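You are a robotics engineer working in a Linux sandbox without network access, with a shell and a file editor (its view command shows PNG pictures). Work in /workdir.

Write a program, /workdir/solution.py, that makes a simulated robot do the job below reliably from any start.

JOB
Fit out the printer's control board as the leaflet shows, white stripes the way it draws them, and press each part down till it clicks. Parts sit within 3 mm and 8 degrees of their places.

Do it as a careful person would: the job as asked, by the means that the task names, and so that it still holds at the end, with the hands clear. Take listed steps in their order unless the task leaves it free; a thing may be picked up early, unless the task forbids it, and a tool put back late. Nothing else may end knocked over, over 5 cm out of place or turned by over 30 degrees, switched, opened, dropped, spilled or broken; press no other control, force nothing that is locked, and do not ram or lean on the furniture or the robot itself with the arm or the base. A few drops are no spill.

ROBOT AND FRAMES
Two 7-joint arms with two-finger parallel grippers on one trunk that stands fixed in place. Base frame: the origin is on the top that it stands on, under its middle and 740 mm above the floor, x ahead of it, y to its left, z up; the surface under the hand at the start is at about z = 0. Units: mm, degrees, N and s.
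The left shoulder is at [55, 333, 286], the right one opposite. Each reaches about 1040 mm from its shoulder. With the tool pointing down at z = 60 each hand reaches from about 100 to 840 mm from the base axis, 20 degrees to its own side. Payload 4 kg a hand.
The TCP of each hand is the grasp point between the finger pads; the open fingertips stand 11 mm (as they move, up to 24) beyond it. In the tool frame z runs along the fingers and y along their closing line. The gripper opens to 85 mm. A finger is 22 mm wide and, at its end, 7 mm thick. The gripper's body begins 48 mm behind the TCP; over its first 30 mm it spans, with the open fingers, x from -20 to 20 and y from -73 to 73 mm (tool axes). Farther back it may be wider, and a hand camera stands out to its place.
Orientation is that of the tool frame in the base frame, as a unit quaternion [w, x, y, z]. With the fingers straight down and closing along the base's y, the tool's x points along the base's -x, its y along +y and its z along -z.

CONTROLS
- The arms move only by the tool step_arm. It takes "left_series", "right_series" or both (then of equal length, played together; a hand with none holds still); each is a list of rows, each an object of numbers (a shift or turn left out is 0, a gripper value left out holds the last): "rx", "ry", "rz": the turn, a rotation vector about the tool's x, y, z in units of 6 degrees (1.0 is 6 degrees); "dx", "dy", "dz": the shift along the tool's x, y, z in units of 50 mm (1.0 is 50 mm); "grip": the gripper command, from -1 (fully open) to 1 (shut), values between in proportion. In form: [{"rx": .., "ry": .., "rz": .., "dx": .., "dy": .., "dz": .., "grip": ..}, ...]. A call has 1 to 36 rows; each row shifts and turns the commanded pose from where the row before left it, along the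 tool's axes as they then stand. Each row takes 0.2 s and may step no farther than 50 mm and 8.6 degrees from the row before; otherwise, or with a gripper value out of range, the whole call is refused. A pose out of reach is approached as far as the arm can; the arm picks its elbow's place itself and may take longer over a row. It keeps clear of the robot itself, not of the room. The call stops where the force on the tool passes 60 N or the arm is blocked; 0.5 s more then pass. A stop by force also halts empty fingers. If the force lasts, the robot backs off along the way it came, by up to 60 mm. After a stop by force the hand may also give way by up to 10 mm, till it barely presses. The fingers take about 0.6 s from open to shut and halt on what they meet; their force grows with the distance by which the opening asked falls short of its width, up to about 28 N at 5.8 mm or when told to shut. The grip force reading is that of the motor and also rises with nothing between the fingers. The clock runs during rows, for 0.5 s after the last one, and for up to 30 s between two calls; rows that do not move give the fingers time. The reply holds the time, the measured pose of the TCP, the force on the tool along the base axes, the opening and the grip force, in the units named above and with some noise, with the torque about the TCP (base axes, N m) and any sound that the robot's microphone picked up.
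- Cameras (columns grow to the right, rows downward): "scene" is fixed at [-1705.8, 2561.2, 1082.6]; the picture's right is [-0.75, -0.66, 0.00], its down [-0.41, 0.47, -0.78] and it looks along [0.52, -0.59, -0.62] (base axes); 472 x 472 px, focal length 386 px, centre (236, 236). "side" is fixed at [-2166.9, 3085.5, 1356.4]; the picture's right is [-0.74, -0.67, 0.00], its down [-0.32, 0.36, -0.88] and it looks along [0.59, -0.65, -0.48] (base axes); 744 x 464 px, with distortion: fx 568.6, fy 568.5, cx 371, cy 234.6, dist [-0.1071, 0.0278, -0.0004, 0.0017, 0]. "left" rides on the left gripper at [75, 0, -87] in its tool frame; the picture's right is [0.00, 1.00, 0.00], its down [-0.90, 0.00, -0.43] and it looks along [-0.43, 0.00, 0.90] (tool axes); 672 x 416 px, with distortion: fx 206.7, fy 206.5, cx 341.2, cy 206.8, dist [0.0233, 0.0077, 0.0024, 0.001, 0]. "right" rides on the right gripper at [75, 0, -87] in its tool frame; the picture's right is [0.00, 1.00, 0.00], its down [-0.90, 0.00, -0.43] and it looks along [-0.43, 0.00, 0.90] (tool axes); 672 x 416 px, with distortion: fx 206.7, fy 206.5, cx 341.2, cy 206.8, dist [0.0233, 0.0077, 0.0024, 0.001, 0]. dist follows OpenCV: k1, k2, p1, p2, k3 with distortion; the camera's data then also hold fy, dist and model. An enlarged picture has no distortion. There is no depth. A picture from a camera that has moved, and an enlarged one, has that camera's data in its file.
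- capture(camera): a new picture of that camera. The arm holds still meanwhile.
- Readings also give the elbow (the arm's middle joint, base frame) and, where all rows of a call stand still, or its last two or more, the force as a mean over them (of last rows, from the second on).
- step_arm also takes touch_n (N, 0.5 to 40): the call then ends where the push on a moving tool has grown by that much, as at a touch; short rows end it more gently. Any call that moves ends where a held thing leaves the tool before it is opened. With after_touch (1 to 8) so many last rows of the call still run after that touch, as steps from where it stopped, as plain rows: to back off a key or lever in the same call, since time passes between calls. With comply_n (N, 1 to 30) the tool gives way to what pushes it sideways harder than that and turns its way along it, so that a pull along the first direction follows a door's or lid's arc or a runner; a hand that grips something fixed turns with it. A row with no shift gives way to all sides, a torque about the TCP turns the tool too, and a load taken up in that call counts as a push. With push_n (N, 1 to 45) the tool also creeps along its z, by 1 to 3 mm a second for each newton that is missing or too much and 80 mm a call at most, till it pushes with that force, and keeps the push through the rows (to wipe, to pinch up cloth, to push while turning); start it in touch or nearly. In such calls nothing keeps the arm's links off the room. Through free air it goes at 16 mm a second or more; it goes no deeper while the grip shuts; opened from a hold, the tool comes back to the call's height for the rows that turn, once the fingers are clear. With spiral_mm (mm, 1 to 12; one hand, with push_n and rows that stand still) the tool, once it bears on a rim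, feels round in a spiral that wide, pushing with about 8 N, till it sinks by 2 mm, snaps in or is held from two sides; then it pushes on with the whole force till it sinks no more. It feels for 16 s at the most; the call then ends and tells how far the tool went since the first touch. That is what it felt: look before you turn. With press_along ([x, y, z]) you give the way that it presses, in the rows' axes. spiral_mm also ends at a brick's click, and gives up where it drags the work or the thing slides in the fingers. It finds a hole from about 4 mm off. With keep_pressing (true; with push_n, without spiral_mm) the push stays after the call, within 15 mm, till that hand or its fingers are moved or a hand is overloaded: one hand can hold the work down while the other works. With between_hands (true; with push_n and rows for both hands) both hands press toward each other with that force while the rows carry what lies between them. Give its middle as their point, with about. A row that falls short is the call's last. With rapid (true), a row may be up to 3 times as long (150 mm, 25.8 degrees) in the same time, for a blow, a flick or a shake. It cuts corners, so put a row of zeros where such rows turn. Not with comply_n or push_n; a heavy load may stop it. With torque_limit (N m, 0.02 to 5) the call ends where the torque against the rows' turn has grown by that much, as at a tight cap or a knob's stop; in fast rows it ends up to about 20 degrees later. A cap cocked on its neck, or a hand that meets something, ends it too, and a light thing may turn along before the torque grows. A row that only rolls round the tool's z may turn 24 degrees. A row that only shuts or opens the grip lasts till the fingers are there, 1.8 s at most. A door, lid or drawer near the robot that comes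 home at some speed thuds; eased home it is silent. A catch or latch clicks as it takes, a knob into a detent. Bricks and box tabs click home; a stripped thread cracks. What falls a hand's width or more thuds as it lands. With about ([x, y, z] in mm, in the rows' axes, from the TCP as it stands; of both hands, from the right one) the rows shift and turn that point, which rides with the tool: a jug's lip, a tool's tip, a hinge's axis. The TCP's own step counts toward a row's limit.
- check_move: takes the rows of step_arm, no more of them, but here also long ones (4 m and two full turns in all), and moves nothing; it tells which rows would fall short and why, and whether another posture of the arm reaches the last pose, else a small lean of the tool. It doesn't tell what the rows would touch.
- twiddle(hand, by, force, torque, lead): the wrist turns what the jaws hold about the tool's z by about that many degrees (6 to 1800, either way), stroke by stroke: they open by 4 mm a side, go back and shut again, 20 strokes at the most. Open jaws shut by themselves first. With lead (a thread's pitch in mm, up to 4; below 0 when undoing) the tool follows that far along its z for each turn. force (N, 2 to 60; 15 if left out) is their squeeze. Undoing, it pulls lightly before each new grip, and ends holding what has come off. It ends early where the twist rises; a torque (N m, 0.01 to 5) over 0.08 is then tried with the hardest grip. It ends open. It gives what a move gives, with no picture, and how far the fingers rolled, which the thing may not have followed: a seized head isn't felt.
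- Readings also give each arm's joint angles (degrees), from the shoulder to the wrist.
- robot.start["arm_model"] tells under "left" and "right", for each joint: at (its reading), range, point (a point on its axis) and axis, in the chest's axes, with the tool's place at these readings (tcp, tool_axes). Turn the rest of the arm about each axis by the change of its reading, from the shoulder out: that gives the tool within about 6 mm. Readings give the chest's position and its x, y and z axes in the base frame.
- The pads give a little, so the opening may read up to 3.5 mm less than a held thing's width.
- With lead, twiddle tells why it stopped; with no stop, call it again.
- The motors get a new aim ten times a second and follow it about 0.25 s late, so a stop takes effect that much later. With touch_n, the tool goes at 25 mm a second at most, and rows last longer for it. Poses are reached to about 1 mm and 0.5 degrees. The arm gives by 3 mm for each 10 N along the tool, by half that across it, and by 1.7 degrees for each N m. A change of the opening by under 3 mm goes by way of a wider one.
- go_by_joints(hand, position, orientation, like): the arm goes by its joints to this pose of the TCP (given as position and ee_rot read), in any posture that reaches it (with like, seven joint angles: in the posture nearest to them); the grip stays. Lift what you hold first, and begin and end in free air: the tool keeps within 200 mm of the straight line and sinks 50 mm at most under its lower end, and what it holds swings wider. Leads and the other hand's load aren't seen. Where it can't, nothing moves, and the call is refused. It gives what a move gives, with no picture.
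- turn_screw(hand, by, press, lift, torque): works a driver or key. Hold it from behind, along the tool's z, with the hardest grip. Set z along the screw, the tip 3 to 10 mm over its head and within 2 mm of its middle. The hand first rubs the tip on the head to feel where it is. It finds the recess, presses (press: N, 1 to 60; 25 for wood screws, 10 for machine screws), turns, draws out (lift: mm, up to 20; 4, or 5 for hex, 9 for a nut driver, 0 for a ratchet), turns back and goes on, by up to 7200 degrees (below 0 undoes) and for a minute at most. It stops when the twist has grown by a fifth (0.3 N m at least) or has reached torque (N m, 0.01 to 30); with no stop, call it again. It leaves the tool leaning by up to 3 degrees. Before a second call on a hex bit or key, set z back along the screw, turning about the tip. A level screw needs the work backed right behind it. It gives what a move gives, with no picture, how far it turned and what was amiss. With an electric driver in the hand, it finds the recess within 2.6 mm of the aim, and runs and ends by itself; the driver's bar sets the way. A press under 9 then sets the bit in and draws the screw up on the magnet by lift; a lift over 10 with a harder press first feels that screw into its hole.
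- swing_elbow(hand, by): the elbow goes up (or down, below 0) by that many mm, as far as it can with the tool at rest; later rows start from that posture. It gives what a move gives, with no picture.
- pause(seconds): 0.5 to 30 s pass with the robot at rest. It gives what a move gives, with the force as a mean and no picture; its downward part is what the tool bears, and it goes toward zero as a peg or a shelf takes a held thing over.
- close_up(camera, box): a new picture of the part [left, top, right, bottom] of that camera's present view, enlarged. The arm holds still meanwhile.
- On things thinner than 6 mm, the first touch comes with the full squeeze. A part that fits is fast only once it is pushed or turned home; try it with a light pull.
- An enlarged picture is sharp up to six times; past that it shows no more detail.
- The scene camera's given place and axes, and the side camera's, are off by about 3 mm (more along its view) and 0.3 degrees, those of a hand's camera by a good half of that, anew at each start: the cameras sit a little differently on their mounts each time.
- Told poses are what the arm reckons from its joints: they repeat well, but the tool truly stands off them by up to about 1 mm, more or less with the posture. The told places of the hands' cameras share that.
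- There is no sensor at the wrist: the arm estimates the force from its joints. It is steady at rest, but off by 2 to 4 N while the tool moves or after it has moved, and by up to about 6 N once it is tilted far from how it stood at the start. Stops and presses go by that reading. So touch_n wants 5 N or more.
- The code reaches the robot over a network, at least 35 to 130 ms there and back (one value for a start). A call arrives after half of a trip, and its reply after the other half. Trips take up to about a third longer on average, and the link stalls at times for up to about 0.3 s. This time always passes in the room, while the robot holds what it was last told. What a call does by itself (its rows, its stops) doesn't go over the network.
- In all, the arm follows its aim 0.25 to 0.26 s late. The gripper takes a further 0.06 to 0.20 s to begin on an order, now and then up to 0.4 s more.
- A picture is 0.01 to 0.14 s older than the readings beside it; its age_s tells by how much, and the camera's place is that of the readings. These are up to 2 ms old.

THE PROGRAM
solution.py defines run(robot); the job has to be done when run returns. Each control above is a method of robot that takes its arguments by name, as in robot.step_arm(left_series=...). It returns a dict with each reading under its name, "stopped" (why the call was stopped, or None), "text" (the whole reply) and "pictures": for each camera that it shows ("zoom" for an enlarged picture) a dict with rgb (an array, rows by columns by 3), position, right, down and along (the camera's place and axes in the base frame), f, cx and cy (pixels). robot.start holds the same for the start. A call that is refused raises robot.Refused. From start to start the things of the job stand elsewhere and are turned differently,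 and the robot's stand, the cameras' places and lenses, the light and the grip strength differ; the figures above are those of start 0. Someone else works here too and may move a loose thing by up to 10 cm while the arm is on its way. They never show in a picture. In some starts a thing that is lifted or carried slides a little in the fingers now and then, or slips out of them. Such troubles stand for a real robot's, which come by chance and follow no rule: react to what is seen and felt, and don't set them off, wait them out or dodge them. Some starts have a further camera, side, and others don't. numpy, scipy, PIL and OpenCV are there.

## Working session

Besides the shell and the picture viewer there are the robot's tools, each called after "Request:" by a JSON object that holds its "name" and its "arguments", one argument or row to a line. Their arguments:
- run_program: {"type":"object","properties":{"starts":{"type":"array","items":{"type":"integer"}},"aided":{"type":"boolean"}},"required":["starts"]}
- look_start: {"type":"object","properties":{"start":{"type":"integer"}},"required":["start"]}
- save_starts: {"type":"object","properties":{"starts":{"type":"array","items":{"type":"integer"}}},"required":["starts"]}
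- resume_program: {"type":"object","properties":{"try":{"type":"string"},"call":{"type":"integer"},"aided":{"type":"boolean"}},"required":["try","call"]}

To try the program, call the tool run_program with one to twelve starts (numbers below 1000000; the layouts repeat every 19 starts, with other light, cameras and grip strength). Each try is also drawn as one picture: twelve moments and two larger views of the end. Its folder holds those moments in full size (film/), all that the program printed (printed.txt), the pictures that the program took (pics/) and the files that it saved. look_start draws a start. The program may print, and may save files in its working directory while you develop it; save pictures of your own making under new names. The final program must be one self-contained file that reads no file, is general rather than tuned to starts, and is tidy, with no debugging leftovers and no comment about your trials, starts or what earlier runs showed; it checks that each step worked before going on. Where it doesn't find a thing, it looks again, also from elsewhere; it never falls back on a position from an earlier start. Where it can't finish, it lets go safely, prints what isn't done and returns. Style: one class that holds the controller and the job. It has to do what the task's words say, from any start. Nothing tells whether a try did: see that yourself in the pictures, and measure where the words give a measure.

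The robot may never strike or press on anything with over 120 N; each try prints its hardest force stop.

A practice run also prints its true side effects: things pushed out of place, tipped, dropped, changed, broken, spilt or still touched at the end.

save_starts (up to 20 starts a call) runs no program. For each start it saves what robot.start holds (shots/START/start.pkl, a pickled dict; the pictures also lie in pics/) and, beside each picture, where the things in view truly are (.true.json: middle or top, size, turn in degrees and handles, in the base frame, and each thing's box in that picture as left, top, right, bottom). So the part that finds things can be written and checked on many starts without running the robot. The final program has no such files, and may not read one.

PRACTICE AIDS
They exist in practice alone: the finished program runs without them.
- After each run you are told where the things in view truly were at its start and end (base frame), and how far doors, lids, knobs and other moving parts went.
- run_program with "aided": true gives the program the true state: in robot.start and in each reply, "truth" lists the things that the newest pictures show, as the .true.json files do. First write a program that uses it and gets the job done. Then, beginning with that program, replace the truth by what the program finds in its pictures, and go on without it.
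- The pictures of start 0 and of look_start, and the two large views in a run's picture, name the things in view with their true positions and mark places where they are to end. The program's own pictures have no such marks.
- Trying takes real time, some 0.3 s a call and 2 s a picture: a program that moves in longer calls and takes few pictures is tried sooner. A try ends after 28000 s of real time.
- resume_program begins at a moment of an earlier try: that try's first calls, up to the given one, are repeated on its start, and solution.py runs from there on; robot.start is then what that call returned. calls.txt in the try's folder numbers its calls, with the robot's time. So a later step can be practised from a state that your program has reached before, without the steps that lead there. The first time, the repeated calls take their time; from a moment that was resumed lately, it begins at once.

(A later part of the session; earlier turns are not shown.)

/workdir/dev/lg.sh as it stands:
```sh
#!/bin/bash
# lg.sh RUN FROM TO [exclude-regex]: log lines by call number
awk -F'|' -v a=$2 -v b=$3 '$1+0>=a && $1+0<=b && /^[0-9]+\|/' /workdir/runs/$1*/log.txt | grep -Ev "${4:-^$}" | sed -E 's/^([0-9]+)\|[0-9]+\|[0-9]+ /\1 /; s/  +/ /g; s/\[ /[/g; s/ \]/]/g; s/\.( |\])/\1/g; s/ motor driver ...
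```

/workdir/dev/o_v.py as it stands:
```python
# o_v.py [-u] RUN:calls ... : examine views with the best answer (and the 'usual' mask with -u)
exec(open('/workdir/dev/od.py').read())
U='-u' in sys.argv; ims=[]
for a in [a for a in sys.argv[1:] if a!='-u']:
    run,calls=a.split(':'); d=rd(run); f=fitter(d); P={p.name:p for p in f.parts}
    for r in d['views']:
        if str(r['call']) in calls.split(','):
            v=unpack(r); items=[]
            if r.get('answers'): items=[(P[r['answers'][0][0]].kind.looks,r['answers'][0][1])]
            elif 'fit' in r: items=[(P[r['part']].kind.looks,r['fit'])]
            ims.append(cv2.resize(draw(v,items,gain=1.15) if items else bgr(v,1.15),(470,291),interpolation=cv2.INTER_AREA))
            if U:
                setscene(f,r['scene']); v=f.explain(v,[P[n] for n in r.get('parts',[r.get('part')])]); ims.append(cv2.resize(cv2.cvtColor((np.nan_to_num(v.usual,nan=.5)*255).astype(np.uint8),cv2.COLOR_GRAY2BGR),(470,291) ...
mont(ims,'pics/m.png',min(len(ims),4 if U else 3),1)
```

```bash
cd /workdir; W=150 dev/lg.sh 026_start121 562 744 'slide|pushers.*inf|None n0|nothing|set_gap|340 855|390 795' | head -50;  python3 dev/o_v.py -u 026_start121:422,549,562 026_start124:471
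```

```text
562 identify left [528 -33 19] greenS c[526.9 -33.1 20.6] up[-0.43 0.09 -0.9] yaw-14 m 0.93 s 0.86 | other None | alt 0.74
562 look_again greenS True (8s)
562 plan greenS None
562 nudge greenS (23s)
564 identify left [528 -33 19] greenS c[526.8 -33.1 20.7] up[-0.44 0.11 -0.89] yaw-15 m 0.94 s 0.88 | other None | alt 0.71
564 look_again greenS True (15s)
564 plan greenS None
564 nudge greenS (33s)
566 identify left [528 -33 19] greenS c[526.8 -33.1 20.7] up[-0.44 0.11 -0.89] yaw-15 m 0.93 s 0.87 | other None | alt 0.70
566 look_again greenS True (17s)
566 plan greenS None
566 nudge greenS (26s)
568 identify left [528 -33 19] greenS c[526.4 -33.3 21.4] up[-0.42 0.09 -0.9] yaw-14 m 0.92 s 0.85 | other None | alt 0.74
568 look_again greenS True (16s)
568 plan greenS None
568 pushers heading 90 length 15 best 5.6
573 bring_tips left n4 at [516.4 -51 54.2] z[0.5 0.43 -0.75] y[-0.87 0.25 -0.43] gap 0 (19s)
579 nudge greenS (66s)
582 identify left [526 -18 21] greenS c[522.4 -32.9 20.3] up[0 0 -1] yaw77 m 0.89 s 0.82 | other None | alt 0.78
582 look_again greenS True
582 plan greenS None
582 pushers heading 270 length 30 best 3.5
585 bring_tips left n7 at [514.4 -14.9 47.8] z[0 0 -1] y[0 1 0] gap 0 (8s)
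591 nudge greenS (25s)
593 look_again greenS False
593 travel FAILED left [340 855 430] z[0 0 -1] x[0 -1 0] from [45 44 -1 80 13 48 127]
638 identify right [516 -58 30] greenS c[521.6 -59 20.2] up[0 0 -1] yaw89 m 0.90 s 0.82 | other None | alt 0.81
638 survey missing [] (105s)
638 plan greenS None
638 pushers heading 270 length 15 best 3.4
642 bring_tips right n14 at [513.6 -43.1 47.5] z[0 0 -1] y[0 1 0] gap 0 (15s)
648 nudge greenS (29s)
650 identify right [522 -74 20] greenS c[522.4 -73.1 20.2] up[0 0 -1] yaw90 m 0.98 s 0.95 | other None | alt 0.73
650 look_again greenS True
650 plan greenS None
650 pushers heading 270 length 15 best 3.6
653 bring_tips right n13 at [514.5 -57.1 47.6] z[0 0 -1] y[0 1 0] gap 0
659 nudge greenS (21s)
661 look_again greenS False
685 travel FAILED left [420 745 430] z[0 0 -1] x[0 -1 0] from [-83 -3 7 105 0 78 -90]
733 travel FAILED right [488 -447 56] z[0 -0.77 -0.64] x[0 -0.64 0.77] from [20 50 0 100 53 65 -148]
744 survey missing ['greenS'] (150s)
744 NOT FITTED greenS
744 ===== redS redS c[406.3 70.8 6.5] up[0 0 1] yaw-135
744 plan redS right w13 lean0 c1.1 cost 1.1 SEAT
```

View /workdir/pics/m.png

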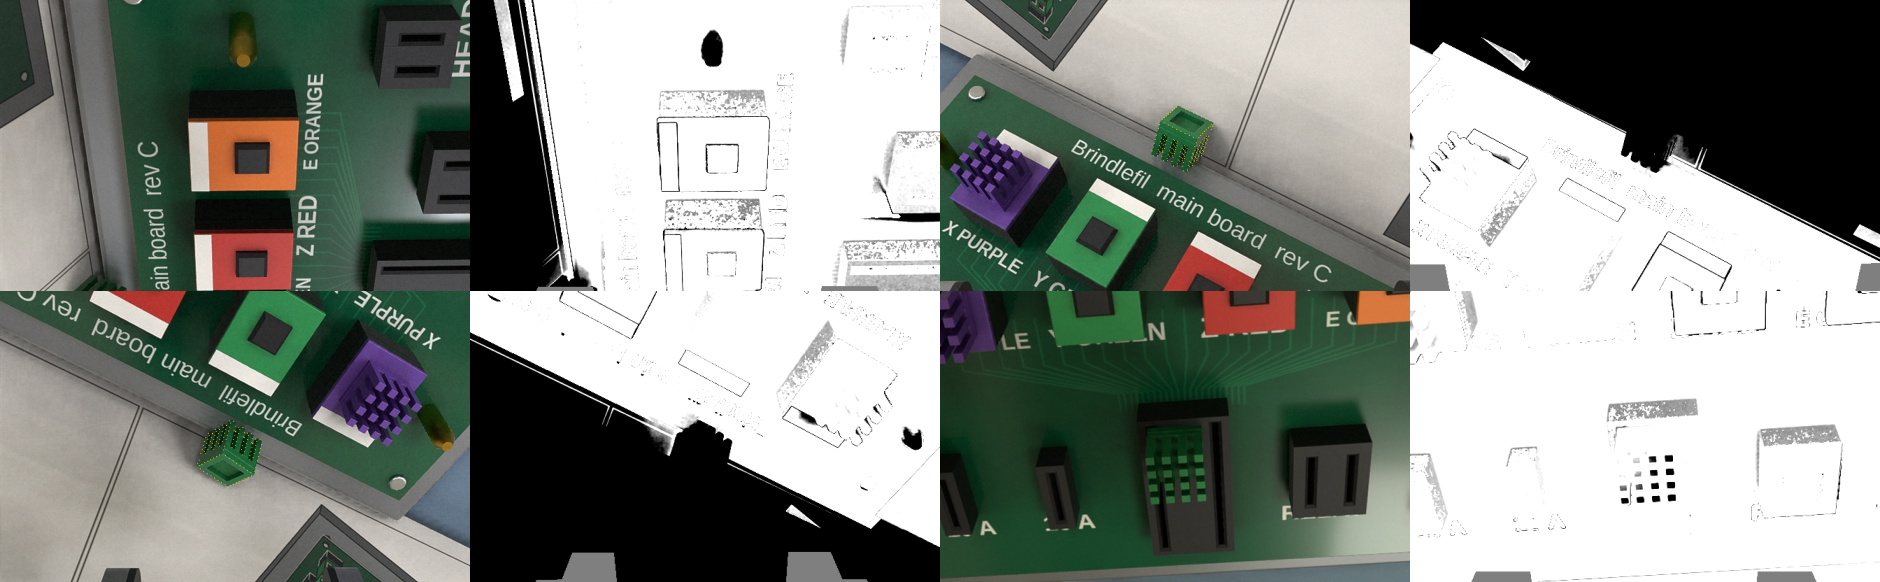

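```bash
cd /workdir && ls -la src dev | head -80 && wc -l src/*.py
```

```text
dev:
total 12608
drwxr-xr-x 2 agent agent    4096 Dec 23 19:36 .
drwxr-xr-x 9 agent agent    4096 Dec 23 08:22 ..
-rwxr-xr-x 1 agent agent     232 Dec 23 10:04 build.sh
-rw-r--r-- 1 agent agent    1030 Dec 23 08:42 bundle.py
-rw-r--r-- 1 agent agent    2707 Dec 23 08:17 dims.py
-rw-r--r-- 1 agent agent    2841 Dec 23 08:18 dims2.py
-rwxr-xr-x 1 agent agent     652 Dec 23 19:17 drops.sh
-rw-r--r-- 1 agent agent    1654 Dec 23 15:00 dv.py
-rw-r--r-- 1 agent agent     767 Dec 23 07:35 ex1.py
-rw-r--r-- 1 agent agent     671 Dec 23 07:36 ex2.py
-rw-r--r-- 1 agent agent    1392 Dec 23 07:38 ex3.py
-rw-r--r-- 1 agent agent    1884 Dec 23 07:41 ex4.py
-rw-r--r-- 1 agent agent    1823 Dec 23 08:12 ex5.py
-rw-r--r-- 1 agent agent    2039 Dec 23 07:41 kin0.py
-rwxr-xr-x 1 agent agent     409 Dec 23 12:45 lg.sh
-rw-r--r-- 1 agent agent    2608 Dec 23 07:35 lib0.py
-rw-r--r-- 1 agent agent     464 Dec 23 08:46 mktruth.py
-rw-r--r-- 1 agent agent     695 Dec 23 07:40 mont.py
-rw-r--r-- 1 agent agent     615 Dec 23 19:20 o_black.py
-rw-r--r-- 1 agent agent    1026 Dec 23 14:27 o_depth.py
-rw-r--r-- 1 agent agent    1273 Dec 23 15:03 o_fuse.py
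-rw-r--r-- 1 agent agent     650 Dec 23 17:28 o_hold.py
-rw-r--r-- 1 agent agent    1986 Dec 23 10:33 o_id.py
-rw-r--r-- 1 agent agent    1052 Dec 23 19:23 o_ident.py
-rw-r--r-- 1 agent agent     918 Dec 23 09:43 o_loc.py
-rw-r--r-- 1 agent agent    1207 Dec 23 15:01 o_mem.py
-rw-r--r-- 1 agent agent    1566 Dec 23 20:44 o_plan.py
-rw-r--r-- 1 agent agent    1282 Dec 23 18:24 o_push.py
-rw-r--r-- 1 agent agent     978 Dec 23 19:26 o_read.py
-rw-r--r-- 1 agent agent     733 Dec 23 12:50 o_sight.py
-rw-r--r-- 1 agent agent     516 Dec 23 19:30 o_spots.py
-rw-r--r-- 1 agent agent    2331 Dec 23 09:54 o_sur.py
-rw-r--r-- 1 agent agent    1013 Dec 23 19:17 o_v.py
-rw-r--r-- 1 agent agent     720 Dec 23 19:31 o_way.py
-rw-r--r-- 1 agent agent    2084 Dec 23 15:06 od.py
-rwxr-xr-x 1 agent agent     314 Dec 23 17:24 ov.sh
-rw-r--r-- 1 agent agent  903163 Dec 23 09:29 paints.pkl
-rw-r--r-- 1 agent agent    3903 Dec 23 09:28 paints.py
-rw-r--r-- 1 agent agent     824 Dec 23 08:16 rect.py
-rw-r--r-- 1 agent agent     158 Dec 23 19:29 rep.py
-rw-r--r-- 1 agent agent 3947640 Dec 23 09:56 scene0.pkl
-rw-r--r-- 1 agent agent 3888967 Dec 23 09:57 scene18.pkl
-rw-r--r-- 1 agent agent 3884623 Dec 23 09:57 scene3.pkl
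-rw-r--r-- 1 agent agent    4892 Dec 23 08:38 t1.py
-rw-r--r-- 1 agent agent   37285 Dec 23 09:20 t2.py
-rw-r--r-- 1 agent agent     140 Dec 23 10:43 t3.py
-rw-r--r-- 1 agent agent    4027 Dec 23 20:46 t4.py
-rw-r--r-- 1 agent agent    2989 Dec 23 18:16 t5.py
-rw-r--r-- 1 agent agent    1567 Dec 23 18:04 t6.py
-rw-r--r-- 1 agent agent     749 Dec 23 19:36 t_drop.py
-rw-r--r-- 1 agent agent    3046 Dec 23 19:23 t_lib.py
-rw-r--r-- 1 agent agent     320 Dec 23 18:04 t_res.py
-rw-r--r-- 1 agent agent    1595 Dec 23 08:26 t_survey.py
-rw-r--r-- 1 agent agent   31045 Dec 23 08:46 truths.py
-rw-r--r-- 1 agent agent     392 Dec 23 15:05 z_run.py

src:
total 148
drwxr-xr-x 2 agent agent  4096 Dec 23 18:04 .
drwxr-xr-x 9 agent agent  4096 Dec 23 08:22 ..
-rw-r--r-- 1 agent agent  3481 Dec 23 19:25 a_geom.py
-rw-r--r-- 1 agent agent  5766 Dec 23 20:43 b_models.py
-rw-r--r-- 1 agent agent 11016 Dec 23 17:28 c_fit.py
-rw-r--r-- 1 agent agent 11555 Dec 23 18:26 d_arm.py
-rw-r--r-- 1 agent agent 11261 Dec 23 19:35 e_paint.py
-rw-r--r-- 1 agent agent 10675 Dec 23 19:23 f_match.py
-rw-r--r-- 1 agent agent 16384 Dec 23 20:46 m_motion.py
-rw-r--r-- 1 agent agent  1157 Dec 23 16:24 n_sight.py
-rw-r--r-- 1 agent agent 19382 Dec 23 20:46 o_survey.py
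-rw-r--r-- 1 agent agent  8291 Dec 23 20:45 p_plan.py
-rw-r--r-- 1 agent agent 21315 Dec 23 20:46 q_hands.py
-rw-r--r-- 1 agent agent  2630 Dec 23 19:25 r_job.py
   102 src/a_geom.py
    95 src/b_models.py
   205 src/c_fit.py
   204 src/d_arm.py
   211 src/e_paint.py
   185 src/f_match.py
   304 src/m_motion.py
    18 src/n_sight.py
   298 src/o_survey.py
   125 src/p_plan.py
   371 src/q_hands.py
    57 src/r_job.py
  2175 total
```

```bash
cd /workdir && cat src/o_survey.py src/p_plan.py
```

```text
    def explain(self, view, without=()):
        """Adds to a view how well the known scene, but for some parts, explains each pixel."""
        view.tones = tones_of(view, self.anchors[view.hand])
        view.usual, limits = share(view.tones, 'bench'), {} if self.board is None else bare_board(view, self.board)
        for shape, frame in self.trays + ([] if self.board is None else [(self.board_model(), self.board)]):
            for paint in set(shape.paints):
                covered = silhouette(view, shape, frame, 1.5, np.array(shape.paints) == paint)
                view.usual = np.maximum(view.usual, covered * share(view.tones, paint) * limits.get(paint, 1))
            rims = silhouette(view, shape, frame, 1.5, (shape.high - shape.low)[:, :2].min(1) < 5)
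            shaded = rims | silhouette(view, shape, frame, 7) & ~silhouette(view, shape, frame, 0)
            view.usual = np.maximum(view.usual, shaded * share(view.tones, 'black'))
        view.occluders = [(finger_model(view.gap), view.tool)]
        view.occluders += [(self.fixtures[name].shape, pose()) for name in ('columns', 'mast')]
        others, load = [part for part in self.parts if part.frame is not None and part not in without], self.held[view.hand]
        view.occluders += [(part.kind.solid, part.frame) for part in others if not part.fitted]
        if load and load.part not in without:
            view.occluders.append((load.part.kind.solid, view.tool @ load.hold))
        for shape, frame in view.occluders:
            view.usual[silhouette(view, shape, frame, 1.0)] = np.nan
        view.occluders += [(part.kind.solid, part.frame) for part in others if part.fitted]
        view.ground = cv2.warpPerspective(self.ground.astype(np.uint8), plan_to_picture(view, 0), view.usual.shape[::-1]) > 0
        return view

    def tall_things(self):
        return [(thing.shape, thing.frame) for name, thing in self.fixtures.items() if name in ('columns', 'mast', 'tall')]

    def views_of(self, views, point, margin):
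        """The views that show a point."""
        return [view for view in views if inside(view, project(view, point), margin)
                and not hidden(view, point[None], self.tall_things())[0]]

    def board_model(self):
        """The board with the parts fitted so far."""
        return model(BOARD.boxes + [(paint_of(paint, part.colour), low, high, radius) for part in self.parts if part.fitted
                                    for paint, low, high, radius in boxes_at(part.kind.looks, part.seat @ part.turned)
                                    if high[2] > part.seat[2, 3] + 0.01])

    def place_board(self, frame):
        self.board = frame
        for part in self.parts:
            if part.fitted:
                part.frame = frame @ part.seat @ part.turned

    def find_flat(self, views, shape, colour='', rolls=(0,)):
        """The pose of a big thing that lies flat on the bench, rolled about its x by one of some angles; else None."""
        found = [(1.0, None)]
        for rotation in (turn(X, roll) for roll in rolls):
            rest = pose(-rotation @ shape.middle + (abs(rotation[2]) @ shape.size / 2) * Z, rotation)
            for frame, match in locate(views, model(boxes_at(shape, rest)), colour):
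                frame, support = refine(self.views_of(views, frame[:3, 3], -100), shape, frame @ rest,
                                        (6, 6, 0.5, 0.2, 0.2, 4), (7, 5, 3, 2))
                found.append((match + support + 0.1 if support > 0.25 else 0, frame))
        return max(found, key=lambda one: one[0])[1]

    def overviews(self):
        """Pictures of the whole bench from above; each time from slightly other places."""
        views, (x, shift) = [], SURVEY_SHIFTS[self.surveys % len(SURVEY_SHIFTS)]
        self.surveys += 1
        for hand in (self.working, OTHER[self.working]) if self.anchors else HANDS[::-1]:
            self.use(hand)
            first = len(views)
            for y, yaw in SURVEY_STATIONS[hand]:
                if any(self.travel(hand, pose((x, y + shift + 75 * np.sign(yaw), z), turn(Z, yaw) @ DOWN)) for z in (430, 380, 320)):
                    if self.gap(hand) < WIDE_OPEN - 3:
                        self.set_gap(hand, WIDE_OPEN)
                    if hand not in self.anchors and len(views) == first:
                        self.calibrate(hand)
                    views += [self.zoom(hand, (left, top, left + 220, top + 136)) for left in (131, 331) for top in (0, 112)]
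            self.anchors.setdefault(hand, anchor_colours(views[first:]))
        return views

    def read_bench(self, views):
        """Finds the board, the trays and all else that stands on the bench, and forgets parts that have gone."""
        for view in views:
            self.explain(view, self.parts)
        board = self.find_flat(views, self.board_model())
        if board is not None:
            self.place_board(board)
        self.trays = [(shape, frame) for shape in TRAYS for frame in [self.find_flat(views, shape)] if frame is not None]
        for part in self.parts:
            if part.kind_name == 'fan bridge' and not part.fitted:
                part.frame = self.find_flat(views, part.kind.looks, part.colour, (0, 90, 180))
            elif part.frame is not None and not part.fitted:
                if max((paint_match(view, part.kind.looks, part.frame, part.colour)[0]
                        for view in self.views_of(views, part.frame[:3, 3], 15)), default=0) < -0.1:
                    part.frame = None
        for view in views:
            self.explain(view)

        def strange_at(height):
            return np.fmin.reduce([plan_of(view, 1 - view.usual, height) for view in views])

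        self.places, strange = np.stack(np.meshgrid(PLAN_X, PLAN_Y, 6.0), -1)[:, :, 0], strange_at(6)
        for shape, frame in self.scenery():
            floor, rim = (PCB_TOP, 8) if shape is BOARD else (4, 0)
            within = (abs(carry(inverse(frame), self.places)[..., :2]) < shape.size[:2] / 2 - rim).all(-1)
            strange[within] = np.fmax.reduce([strange_at(floor + lift)[within] for lift in (3, 9, 16)])
            self.places[within, 2] = floor + 8
        bare = np.nan_to_num(np.fmax.reduce([plan_of(view, share(view.tones, 'bench'), 0) for view in views]))
        top, wall = bench_outline(bare > 0.5)
        unknown = np.where(np.isnan(strange), (PLAN_X > 450) & (PLAN_Y < -400)[:, None], strange > 0.45) & top
        big = opened(ndimage.binary_fill_holes(ndimage.binary_closing(opened(unknown, 5), iterations=2)), 56)
        self.fixtures.pop('unseen', None)
        self.fixtures['wall'] = fixture([box('', 200, 4000, 0, 1200, 100, 1000)], 8.0, wall)
        heights = big_heights(big, (strange_at(90) > 0.45) & top, self.board)
        self.fixtures['tall'] = fixture(boxes_over(heights), 2.0)
        self.ground = top & ~ndimage.binary_dilation(heights > 0)
        self.blobs = unknown & self.ground
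        self.bare = self.ground & np.isfinite(strange)
        self.mark_clutter()

    def mark_clutter(self):
        """Takes the known parts out of the plan of unexplained blobs, and keeps clear of the rest."""
        for part in self.parts:
            if part.frame is not None:
                near = abs(carry(inverse(part.frame), self.places[self.blobs]) - part.kind.solid.middle)
                self.blobs[self.blobs] = (near > part.kind.solid.size / 2 + 7).any(-1)
        clutter = opened(self.blobs, 5) & (self.places[..., 2] < PCB_TOP)
        heights = np.maximum.reduce([14 * clutter, 24 * opened(clutter, 12), 60 * opened(clutter, 28), 110 * opened(clutter, 44)])
        self.fixtures['clutter'] = fixture(boxes_over(heights), 0.5)

    def suspects(self, views):
        """The blobs that may be parts: the place of each, the parts' colours that it shows, its size and the doubt in it."""
        density = cv2.GaussianBlur(self.blobs.astype(np.float32), (0, 0), 5 / CELL) * (PLAN_Y > PLAN_Y[0] + 35)[:, None]
        patches, square = ndimage.label(self.blobs)[0], np.stack(np.meshgrid(*[range(-12, 13)] * 2, 0), -1)[:, :, 0]
        sizes, found = np.append(0, np.bincount(patches.ravel())[1:]) * CELL ** 2, []
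        while density.max() > 0.2:
            row, column = np.unravel_index(density.argmax(), density.shape)
            point, size = self.places[row, column], sizes[patches[max(0, row - 3):row + 4, max(0, column - 3):column + 4]].max()
            seen = [(sample(view.tones, pixels), sample(view.usual, pixels))
                    for view in self.views_of(views, point, 10) for pixels in [project(view, point + square)]]
            colours = {colour for colour in COLOURS if any(area_of(colour, *one) > 25 for one in seen)}
            found.append(Record(point=point, colours=colours, big=size > 1500,
                                doubt=4 * max(0, 0.5 - density.max()) + 1.5 * self.litter[row, column]))
            cv2.circle(density, (int(column), int(row)), int(22 / CELL), 0, -1)
        return found

    def survey(self):
        """Looks the bench over, and then closely at its blobs till every part is found."""
        views = self.overviews()
        self.read_bench(views)
        spots, last = self.suspects(views), np.array([400, 1000, 0]) if self.lost_at is None else self.lost_at
        for _ in range(10 + 2 * sum(part.frame is None for part in self.parts)):
            missing = [part for part in self.parts if part.frame is None or part.merit < PLAIN]
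            spots = [spot for spot in spots if self.blobs[np.linalg.norm(self.places - spot.point, axis=2) < 7].any()]
            if not missing or not spots:
                break
            spots.sort(key=lambda spot: np.linalg.norm(spot.point - last) / 1500 + spot.doubt + min(
                0.7 * sum(np.linalg.norm(spot.point - other) < 15 for other in part.not_at) - (part.colour in spot.colours)
                + (spot.big != (part.kind_name == 'fan bridge')) for part in missing))
            last = spots.pop(0).point
            if self.examine(last, missing):
                self.mark_clutter()
            else:
                for part in missing:
                    part.not_at.append(last)
        if all(part.frame is not None for part in self.parts):
            self.litter = ndimage.maximum_filter(self.blobs & (self.places[..., 2] < PCB_TOP), 5)

    # -------------------------------------------------------------- looking closely

    def go_and_see(self, point, eyes, distance, facing=Z):
        """Brings a hand's camera to where it sees a point well: on a face that looks some way, from another side than these eyes."""
        axes = [turn(Z, yaw) @ DOWN @ turn(Y, lean) for yaw in range(0, 360, 30) for lean in (-12, 10, 30, 50)]
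        tools = np.array([pose(point - rotation @ (10, 0, distance + more), rotation) for more in (0, 50) for rotation in axes])
        sights = (tools @ self.mount['left'])[:, :3, 3] - point
        costs = abs(np.degrees(np.arccos(unit(sights)[:, 2])) - 32) / 12 + np.linalg.norm(sights, axis=1) / 30
        costs += 20 * np.maximum(0, 0.55 - unit(sights) @ facing)
        for eye in eyes:
            costs += 6 * (unit(sights) @ unit(eye - point) > 0.8)
        for shape, frame in self.tall_things() + self.scenery() + [
                (part.kind.solid, part.frame) for part in self.parts if part.frame is not None]:
            costs += 3 * (cast(shape, carry(inverse(frame), point + 20 * unit(sights)), sights @ frame[:3, :3])[0] < 1)
        choices = []
        for hand in HANDS:
            options, awkward = postures(self.arms[hand], tools)
            awkward += abs(options - self.joints(hand)).max(2) / 80
            best = options[np.arange(len(tools)), awkward.argmin(1)]
            room = clearance(self.arm_bodies(hand, best, self.gap(hand)), self.with_parked_arm(hand, self.obstacles()))
            choices += [(cost, hand, k) for k, cost in enumerate(costs + awkward.min(1) + 2 * (hand != self.working))
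                        if room[k] > 5 and np.isfinite(cost)]
        for _, hand, k in sorted(choices)[:4]:
            self.use(hand)
            if self.travel(hand, tools[k]):
                return hand
        return None

    def settle(self, kind, frame, eye, span, leaning=False):
        """Slides a part's pose along the line of sight till it rests on what is under it; if leaning, on a floor."""
        ray = unit(carry(frame, kind.looks.middle) - eye)
        frames = np.array([shifted(frame, ray * step) for step in np.arange(-span, span, 0.2)])
        things = self.scenery() + [(self.fixtures['bench'].shape, pose())]
        things += [(other.kind.solid, other.frame) for other in self.parts if other.fitted and not leaning]
        under = [solids(model([one for one in shape.boxes if not leaning or min(np.subtract(one[2], one[1])[:2]) > 50]), place, 0.0)
                 for shape, place in things]
        room = clearance(solids(kind.solid, frames, 0.0), together(under), 1.0)
        sunk = np.argmax(np.append(room, -9) < -2)
        free = np.flatnonzero(room[:sunk] > 0)
        return frames[max(free.max(initial=0), sunk - 14)] if 0 < sunk < len(frames) else frame

    def identify(self, view, point, parts, hints):
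        """Which of some parts lies near a point in a view, and how: all answers, the best first. hints are earlier ones."""
        eye, blob, pixel = view.pose[:3, 3], blob_near(view, point), pixel_size(view, point)
        if not blob.any():
            return []
        if blob.sum() * pixel ** 2 < 1.5 * max(np.sort(part.kind.looks.size)[1:].prod() for part in parts):
            ray = rays_through(view, ndimage.center_of_mass(blob)[::-1])
            point = eye + ray * (point[2] - eye[2]) / ray[2]
        unexplained = evidence(1.0, view.usual[blob]).sum() * pixel ** 2
        shown = {paint: area_of(paint, view.tones[blob], view.usual[blob]) * pixel ** 2 for paint in ('black', *COLOURS)}
        guesses, answers = [], []
        for name, kind in KINDS.items():
            rivals = sorted((part for part in self.parts if part.kind is kind and (part in parts or not part.sure)),
                            key=lambda part: -shown[part.colour])
            if not any(part in parts for part in rivals):
                continue
            sure = all(shown[rivals[0].colour] > 2 * shown[other.colour] + 3 for other in rivals[1:])
            part = next(part for part in rivals if sure or part in parts)
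            if shown[part.colour] + shown['black'] * ('black' in kind.looks.paints) > 15:
                guesses += [Record(part=part, frame=frame, merit=speaking, sure=sure)
                            for frame, speaking in likely_poses(view, point, kind, part.colour, 6)]

        cut_off = blob[[0, -1]].any() or blob[:, [0, -1]].any()

        def looks_right(guess, frame):
            return sum(paint_match(view, guess.part.kind.looks, frame, guess.part.colour, unexplained))

        def answer(guess, frame, reach, flat=False, leaning=False):
            kind, scale = guess.part.kind, max(1, guess.part.kind.looks.size.max() / 55)
            freedom = (3, 3, 0.7, 0.3, 0.3, 8) if flat else (3, 3, 3, 8, 8, 8)
            frame, support = refine([view], kind.looks, self.settle(kind, frame, eye, 25, leaning), freedom,
                                    np.geomspace(reach * scale, 0.4, 5), view.occluders + self.scenery())
            colours, shades = paint_match(view, kind.looks, frame, guess.part.colour, unexplained)
            merit = (support + colours) / 2 - 0.06 * cut_off - 0.2 * (lowest(frame, kind.solid.corners) < -7)
            merit = merit if shown[guess.part.colour] > 4 else min(merit - 0.1, PLAIN - 0.01)
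            answers.append(Record(part=guess.part, frame=frame, sure=guess.sure, leaning=leaning, support=support,
                                  merit=merit, rank=merit + 0.4 * shades + 0.03 * flat))
            answers.sort(key=lambda one: -one.rank)

        guesses.sort(key=lambda guess: -guess.merit)
        for guess in guesses[:8]:
            if guess.merit > 0.7 * guesses[0].merit:
                answer(guess, guess.frame, 2.5)
                if guess.part.kind_name == 'fan bridge':
                    answer(guess, self.settle(guess.part.kind, guess.frame, eye, 75, True), 2.5, leaning=True)
        for hint in hints:
            answer(hint, hint.frame, 2.5)
        for _ in range(3):
            for one in answers[:3]:
                if one.merit > 0.3 and apart(one.frame, laid_flat(one.part.kind, one.frame))[1] > 5:
                    answer(one, one.frame, 1.5, leaning=True)
            if not answers or answers[0].merit < 0.45:
                break
            best, kind = answers[0], answers[0].part.kind
            for flat, frame in ((True, laid_flat(kind, best.frame)), (False, best.frame)):
                for other in sorted(look_alikes(kind, frame), key=lambda other: -looks_right(best, other))[:4 if flat else 2]:
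                    answer(best, other, 1.5, flat)
            for axis in (X, -X, Y, -Y):
                middle = carry(best.frame, kind.body.middle)
                answer(best, pose(middle, turn(axis, 12)) @ shifted(best.frame, -middle), 1.5, leaning=best.leaning)
            if answers[0].rank < best.rank + 0.04:
                break
        return answers

    def examine(self, point, parts, hints=()):
        """Looks closely at a place, from several sides if need be. Tells whether one of some parts lies there."""
        eyes, earlier, size = [], [], max(70, min(1.5 * part.kind.looks.size.max() for part in parts))
        ease = 0 if self.litter[cell_of(point)] else self.leniency
        for attempt in range(3):
            hand = self.go_and_see(point, eyes, size + 20)
            if hand is None:
                return False
            view = self.explain(self.look_at(hand, point + size * (CORNERS - 0.5) * (1, 1, 0.3)), parts)
            eyes.append(view.pose[:3, 3])
            answers = self.identify(view, point, parts, [*hints, *earlier])
            if not answers or answers[0].merit < 0.45 - ease:
                return False
            best = answers[0]
            agreed = any(one.part.kind is best.part.kind and outlines_apart(best.part.kind, one.frame, best.frame) < 3.5 for one in earlier)
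            rival = best.part.merit if best.part in parts and best.part.frame is not None else 0
            if best.merit > max(rival, PLAIN - 0.04 * attempt - ease * (1 + agreed)) and (best.sure or attempt):
                self.accept(best, view, parts)
                return True
            earlier.append(best)
        return False

    def accept(self, answer, view, missing):
        """Takes an answer for true. If its part was thought to lie elsewhere, a missing one of that kind lies there."""
        part, kind = answer.part, answer.part.kind
        if part not in missing:
            twin = next(other for other in missing if other.kind is kind)
            twin.frame, twin.sure, twin.merit, twin.stripe_seen = part.frame, False, part.merit, part.stripe_seen
        frame = self.settle(kind, answer.frame, view.pose[:3, 3], 5, apart(answer.frame, laid_flat(kind, answer.frame))[1] > 5)
        stripe = stripe_turn(view, kind, frame)
        part.frame, part.stripe_seen = (frame, False) if stripe is None else (frame @ stripe, True)
        part.sure, part.merit = answer.sure, answer.merit

    # -------------------------------------------------------------- choosing a hold

    @staticmethod
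    def way_out(tools):
        """The direction in which open fingers come to and leave a part: between the vertical and their own."""
        closing = tools[..., :3, 1]
        return unit(unit(Z - closing[..., 2:] * closing) - tools[..., :3, 2])

    def backed_off(self, tools, distance):
        tools = tools.copy()
        tools[..., :3, 3] += distance * self.way_out(tools)
        return tools

    def finger_costs(self, tools, widths, obstacles, play=PLAY):
        """For tool poses at a part, what their lean and lack of room cost; inf where the hand doesn't fit."""
        lean = np.degrees(np.arccos(np.clip(-tools[:, 2, 2], -1, 1)))
        costs = np.where(lean < MOST_LEAN, np.square(lean / 55), np.inf)
        for width, distance in itertools.product(np.unique(widths), (0, 8, 20, HOVER)):
            some = np.flatnonzero(np.isfinite(costs) & (widths == width))
            room = clearance(self.hand_bodies(self.backed_off(tools[some], distance), width, play), obstacles, 2.5)
            costs[some] += np.where(room < 0.4, np.inf, 0.1 * np.square(2.5 - room))
        return costs

    def arm_costs(self, hand, tools, obstacles):
        """For tool poses at a part, how awkward the arm is there and just above; inf where it can't be."""
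        costs, obstacles = np.zeros(len(tools)), self.with_parked_arm(hand, obstacles)
        for distance in (0, HOVER):
            options, awkward = postures(self.arms[hand], self.backed_off(tools, distance))
            best = options[np.arange(len(tools)), awkward.argmin(1)]
            room = clearance(self.links(hand, best), obstacles)
            costs = np.maximum(costs, np.where(room < 0, np.inf, awkward.min(1)))
        return costs

    def brushing(self, part, frame):
        """For each grasp of a part that stands at a pose: inf where the hand would meet the part itself on its way in."""
        ways, own = part.kind.grasps, solids(part.kind.solid, frame, 0.0)
        tools, costs = frame @ ways.tools, np.zeros(len(ways.tools))
        for width, distance in itertools.product(np.unique(ways.widths), (4, 9, 16, 26)):
            some = np.flatnonzero((ways.widths == width) & ~ways.fitting & (tools[:, 2, 2] < 0))
            bodies = solids(hand_model(width, PLAY), self.backed_off(tools[some], distance), 0.0)
            costs[some[clearance(bodies, own, 1.0) < -0.1]] = np.inf
        return costs

    def reach_costs(self, part, frame, *gone):
        """The cost of each grasp of a part that stands at a pose, were some others gone: a row for each hand."""
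        ways, obstacles = part.kind.grasps, self.obstacles(without=[part, *gone])
        tools = frame @ ways.tools
        costs = np.tile(self.finger_costs(tools, ways.widths, obstacles) + self.brushing(part, frame), (len(HANDS), 1))
        some = np.flatnonzero(np.isfinite(costs[0]))
        for row, hand in zip(costs, HANDS) if len(some) else ():
            row[some] += self.arm_costs(hand, tools[some], obstacles)
        return costs

    def free_spots(self, part, near):
        """Some places on the bare bench with room for a part, those near a point and the board first."""
        radius = np.linalg.norm(part.kind.solid.size) / 2 + 12
        room = np.minimum(ndimage.distance_transform_edt(self.bare & ~self.blobs) * CELL - radius,
                          ndimage.distance_transform_edt(self.ground) * CELL - radius - 30)
        spots = (self.places * (1, 1, 0))[::8, ::8][room[::8, ::8] > 0]
        patch = model([box('', 1.6 * radius, 1.6 * radius, 9, 30)])
        spots = spots[clearance(solids(patch, [pose(spot) for spot in spots], 0.0), self.obstacles(without=[part])) > 7.9]
        chosen = []
        for spot in sorted(spots, key=lambda spot: np.linalg.norm(spot - near) + np.linalg.norm(spot - self.board[:3, 3])):
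            if len(chosen) < 20 and all(np.linalg.norm(spot - other) > 70 for other in chosen):
                chosen.append(spot)
        return np.reshape(chosen, (-1, 3))

    def stages(self, part, near):
        """Poses on the bench at which a part may be set down: each with its own cost and that of each grasp there."""
        ways, spots, yaws = part.kind.grasps, self.free_spots(part, near), range(0, 360, 30)
        if not len(spots):
            return []
        axes = np.array([turn(Z, yaw) @ DOWN @ turn(Y, lean) for yaw in yaws for lean in range(-60, 61, 15)])
        tools = np.array([pose(spot + 14 * Z - rotation @ (0, 0, 18), rotation) for spot in spots for rotation in axes])
        bench = self.fixtures.pop('bench')
        obstacles, self.fixtures['bench'] = self.obstacles(without=[part]), bench
        room = np.minimum(*(clearance(self.hand_bodies(self.backed_off(tools, distance), ways.widths.max(), PLAY),
                                      obstacles, 20.0) for distance in (0, HOVER)))
        table = np.array([self.arm_costs(hand, tools, obstacles) + np.where(room < 8, np.inf, 1 - room / 20) for hand in HANDS])
        table = table.reshape(len(HANDS), len(spots), len(axes)).transpose(1, 0, 2).astype(np.float32)
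        far = (np.linalg.norm(spots - near, axis=1) + np.linalg.norm(spots - self.board[:3, 3], axis=1)) / 500
        found = []
        for rest, wobble in part.kind.rests:
            fingers = self.finger_costs(rest @ ways.tools, ways.widths, solids(bench.shape, pose(), bench.margin)) + self.brushing(part, rest)
            some = np.flatnonzero(np.isfinite(fingers))
            for yaw in yaws if len(some) else ():
                frame = pose(rotation=turn(Z, yaw)) @ rest
                nearest = ((frame @ ways.tools[some])[:, :3, :3].reshape(-1, 9) @ axes.reshape(-1, 9).T).argmax(1)
                found.append(Record(frames=np.array([shifted(frame, spot) for spot in spots]), own=wobble + far, grasps=some,
                                    costs=table[..., nearest] + fingers[some].astype(np.float32)))
        return found

    def plan(self, part, first, near, seat=True):
        """The best next move of a part, or None. first is what each grasp costs to begin with.

        A move goes to the part's seat, if seat and the leaflet's order allow it, or else to the bench,
        where the part is turned over or taken anew.
        """
        ways, seat = part.kind.grasps, seat and all(other.fitted for other in self.parts if other.step < part.step)
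        seated = np.array([self.reach_costs(part, self.board @ part.seat @ same) for same in part.kind.turns])
        seated[..., ~ways.fitting] = np.inf
        onward = seated.min(0) + ways.costs
        first = first + np.where(part.shunned < 9, part.shunned, np.inf) + [[0.4 * (hand != self.working)] for hand in HANDS]
        penalty, now = STAGE_COST * (1 + part.staged / 2), onward + (0 if seat else np.inf)
        targets = np.zeros((*first.shape, 4, 4))
        if not (first + now).min() < (first + ways.costs).min() + onward.min() + penalty:
            for stage in 3 * self.stages(part, near):
                worth = (stage.costs + onward[:, stage.grasps]).min((1, 2)) + stage.own + penalty
                total = stage.costs + worth[:, None, None] + ways.costs[stage.grasps]
                rows, columns = np.nonzero(total.min(0) < now[:, stage.grasps])
                now[rows, stage.grasps[columns]] = total.min(0)[rows, columns]
                targets[rows, stage.grasps[columns]] = stage.frames[total.argmin(0)[rows, columns]]
                onward = np.minimum(onward, now)
        row, grasp = np.unravel_index((first + now).argmin(), first.shape)
        move = Record(hand=HANDS[row], grasp=grasp, cost=(first + now)[row, grasp],
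                      stage=targets[row, grasp] if targets[row, grasp].any() else None,
                      turned=part.kind.turns[seated[:, row, grasp].argmin()])
        return move if np.isfinite(move.cost) else None

    @staticmethod
    def shun(part, hand, tool):
        """Makes grasps of a part that are turned like this tool pose (in the part's frame) dearer for a hand."""
        alike = np.einsum('nij,ij->n', part.kind.grasps.tools[:, :3, :3], tool[:3, :3]) > 2.8
        part.shunned = part.shunned + np.outer([2.0 * (one == hand) + 0.5 for one in HANDS], alike)
```

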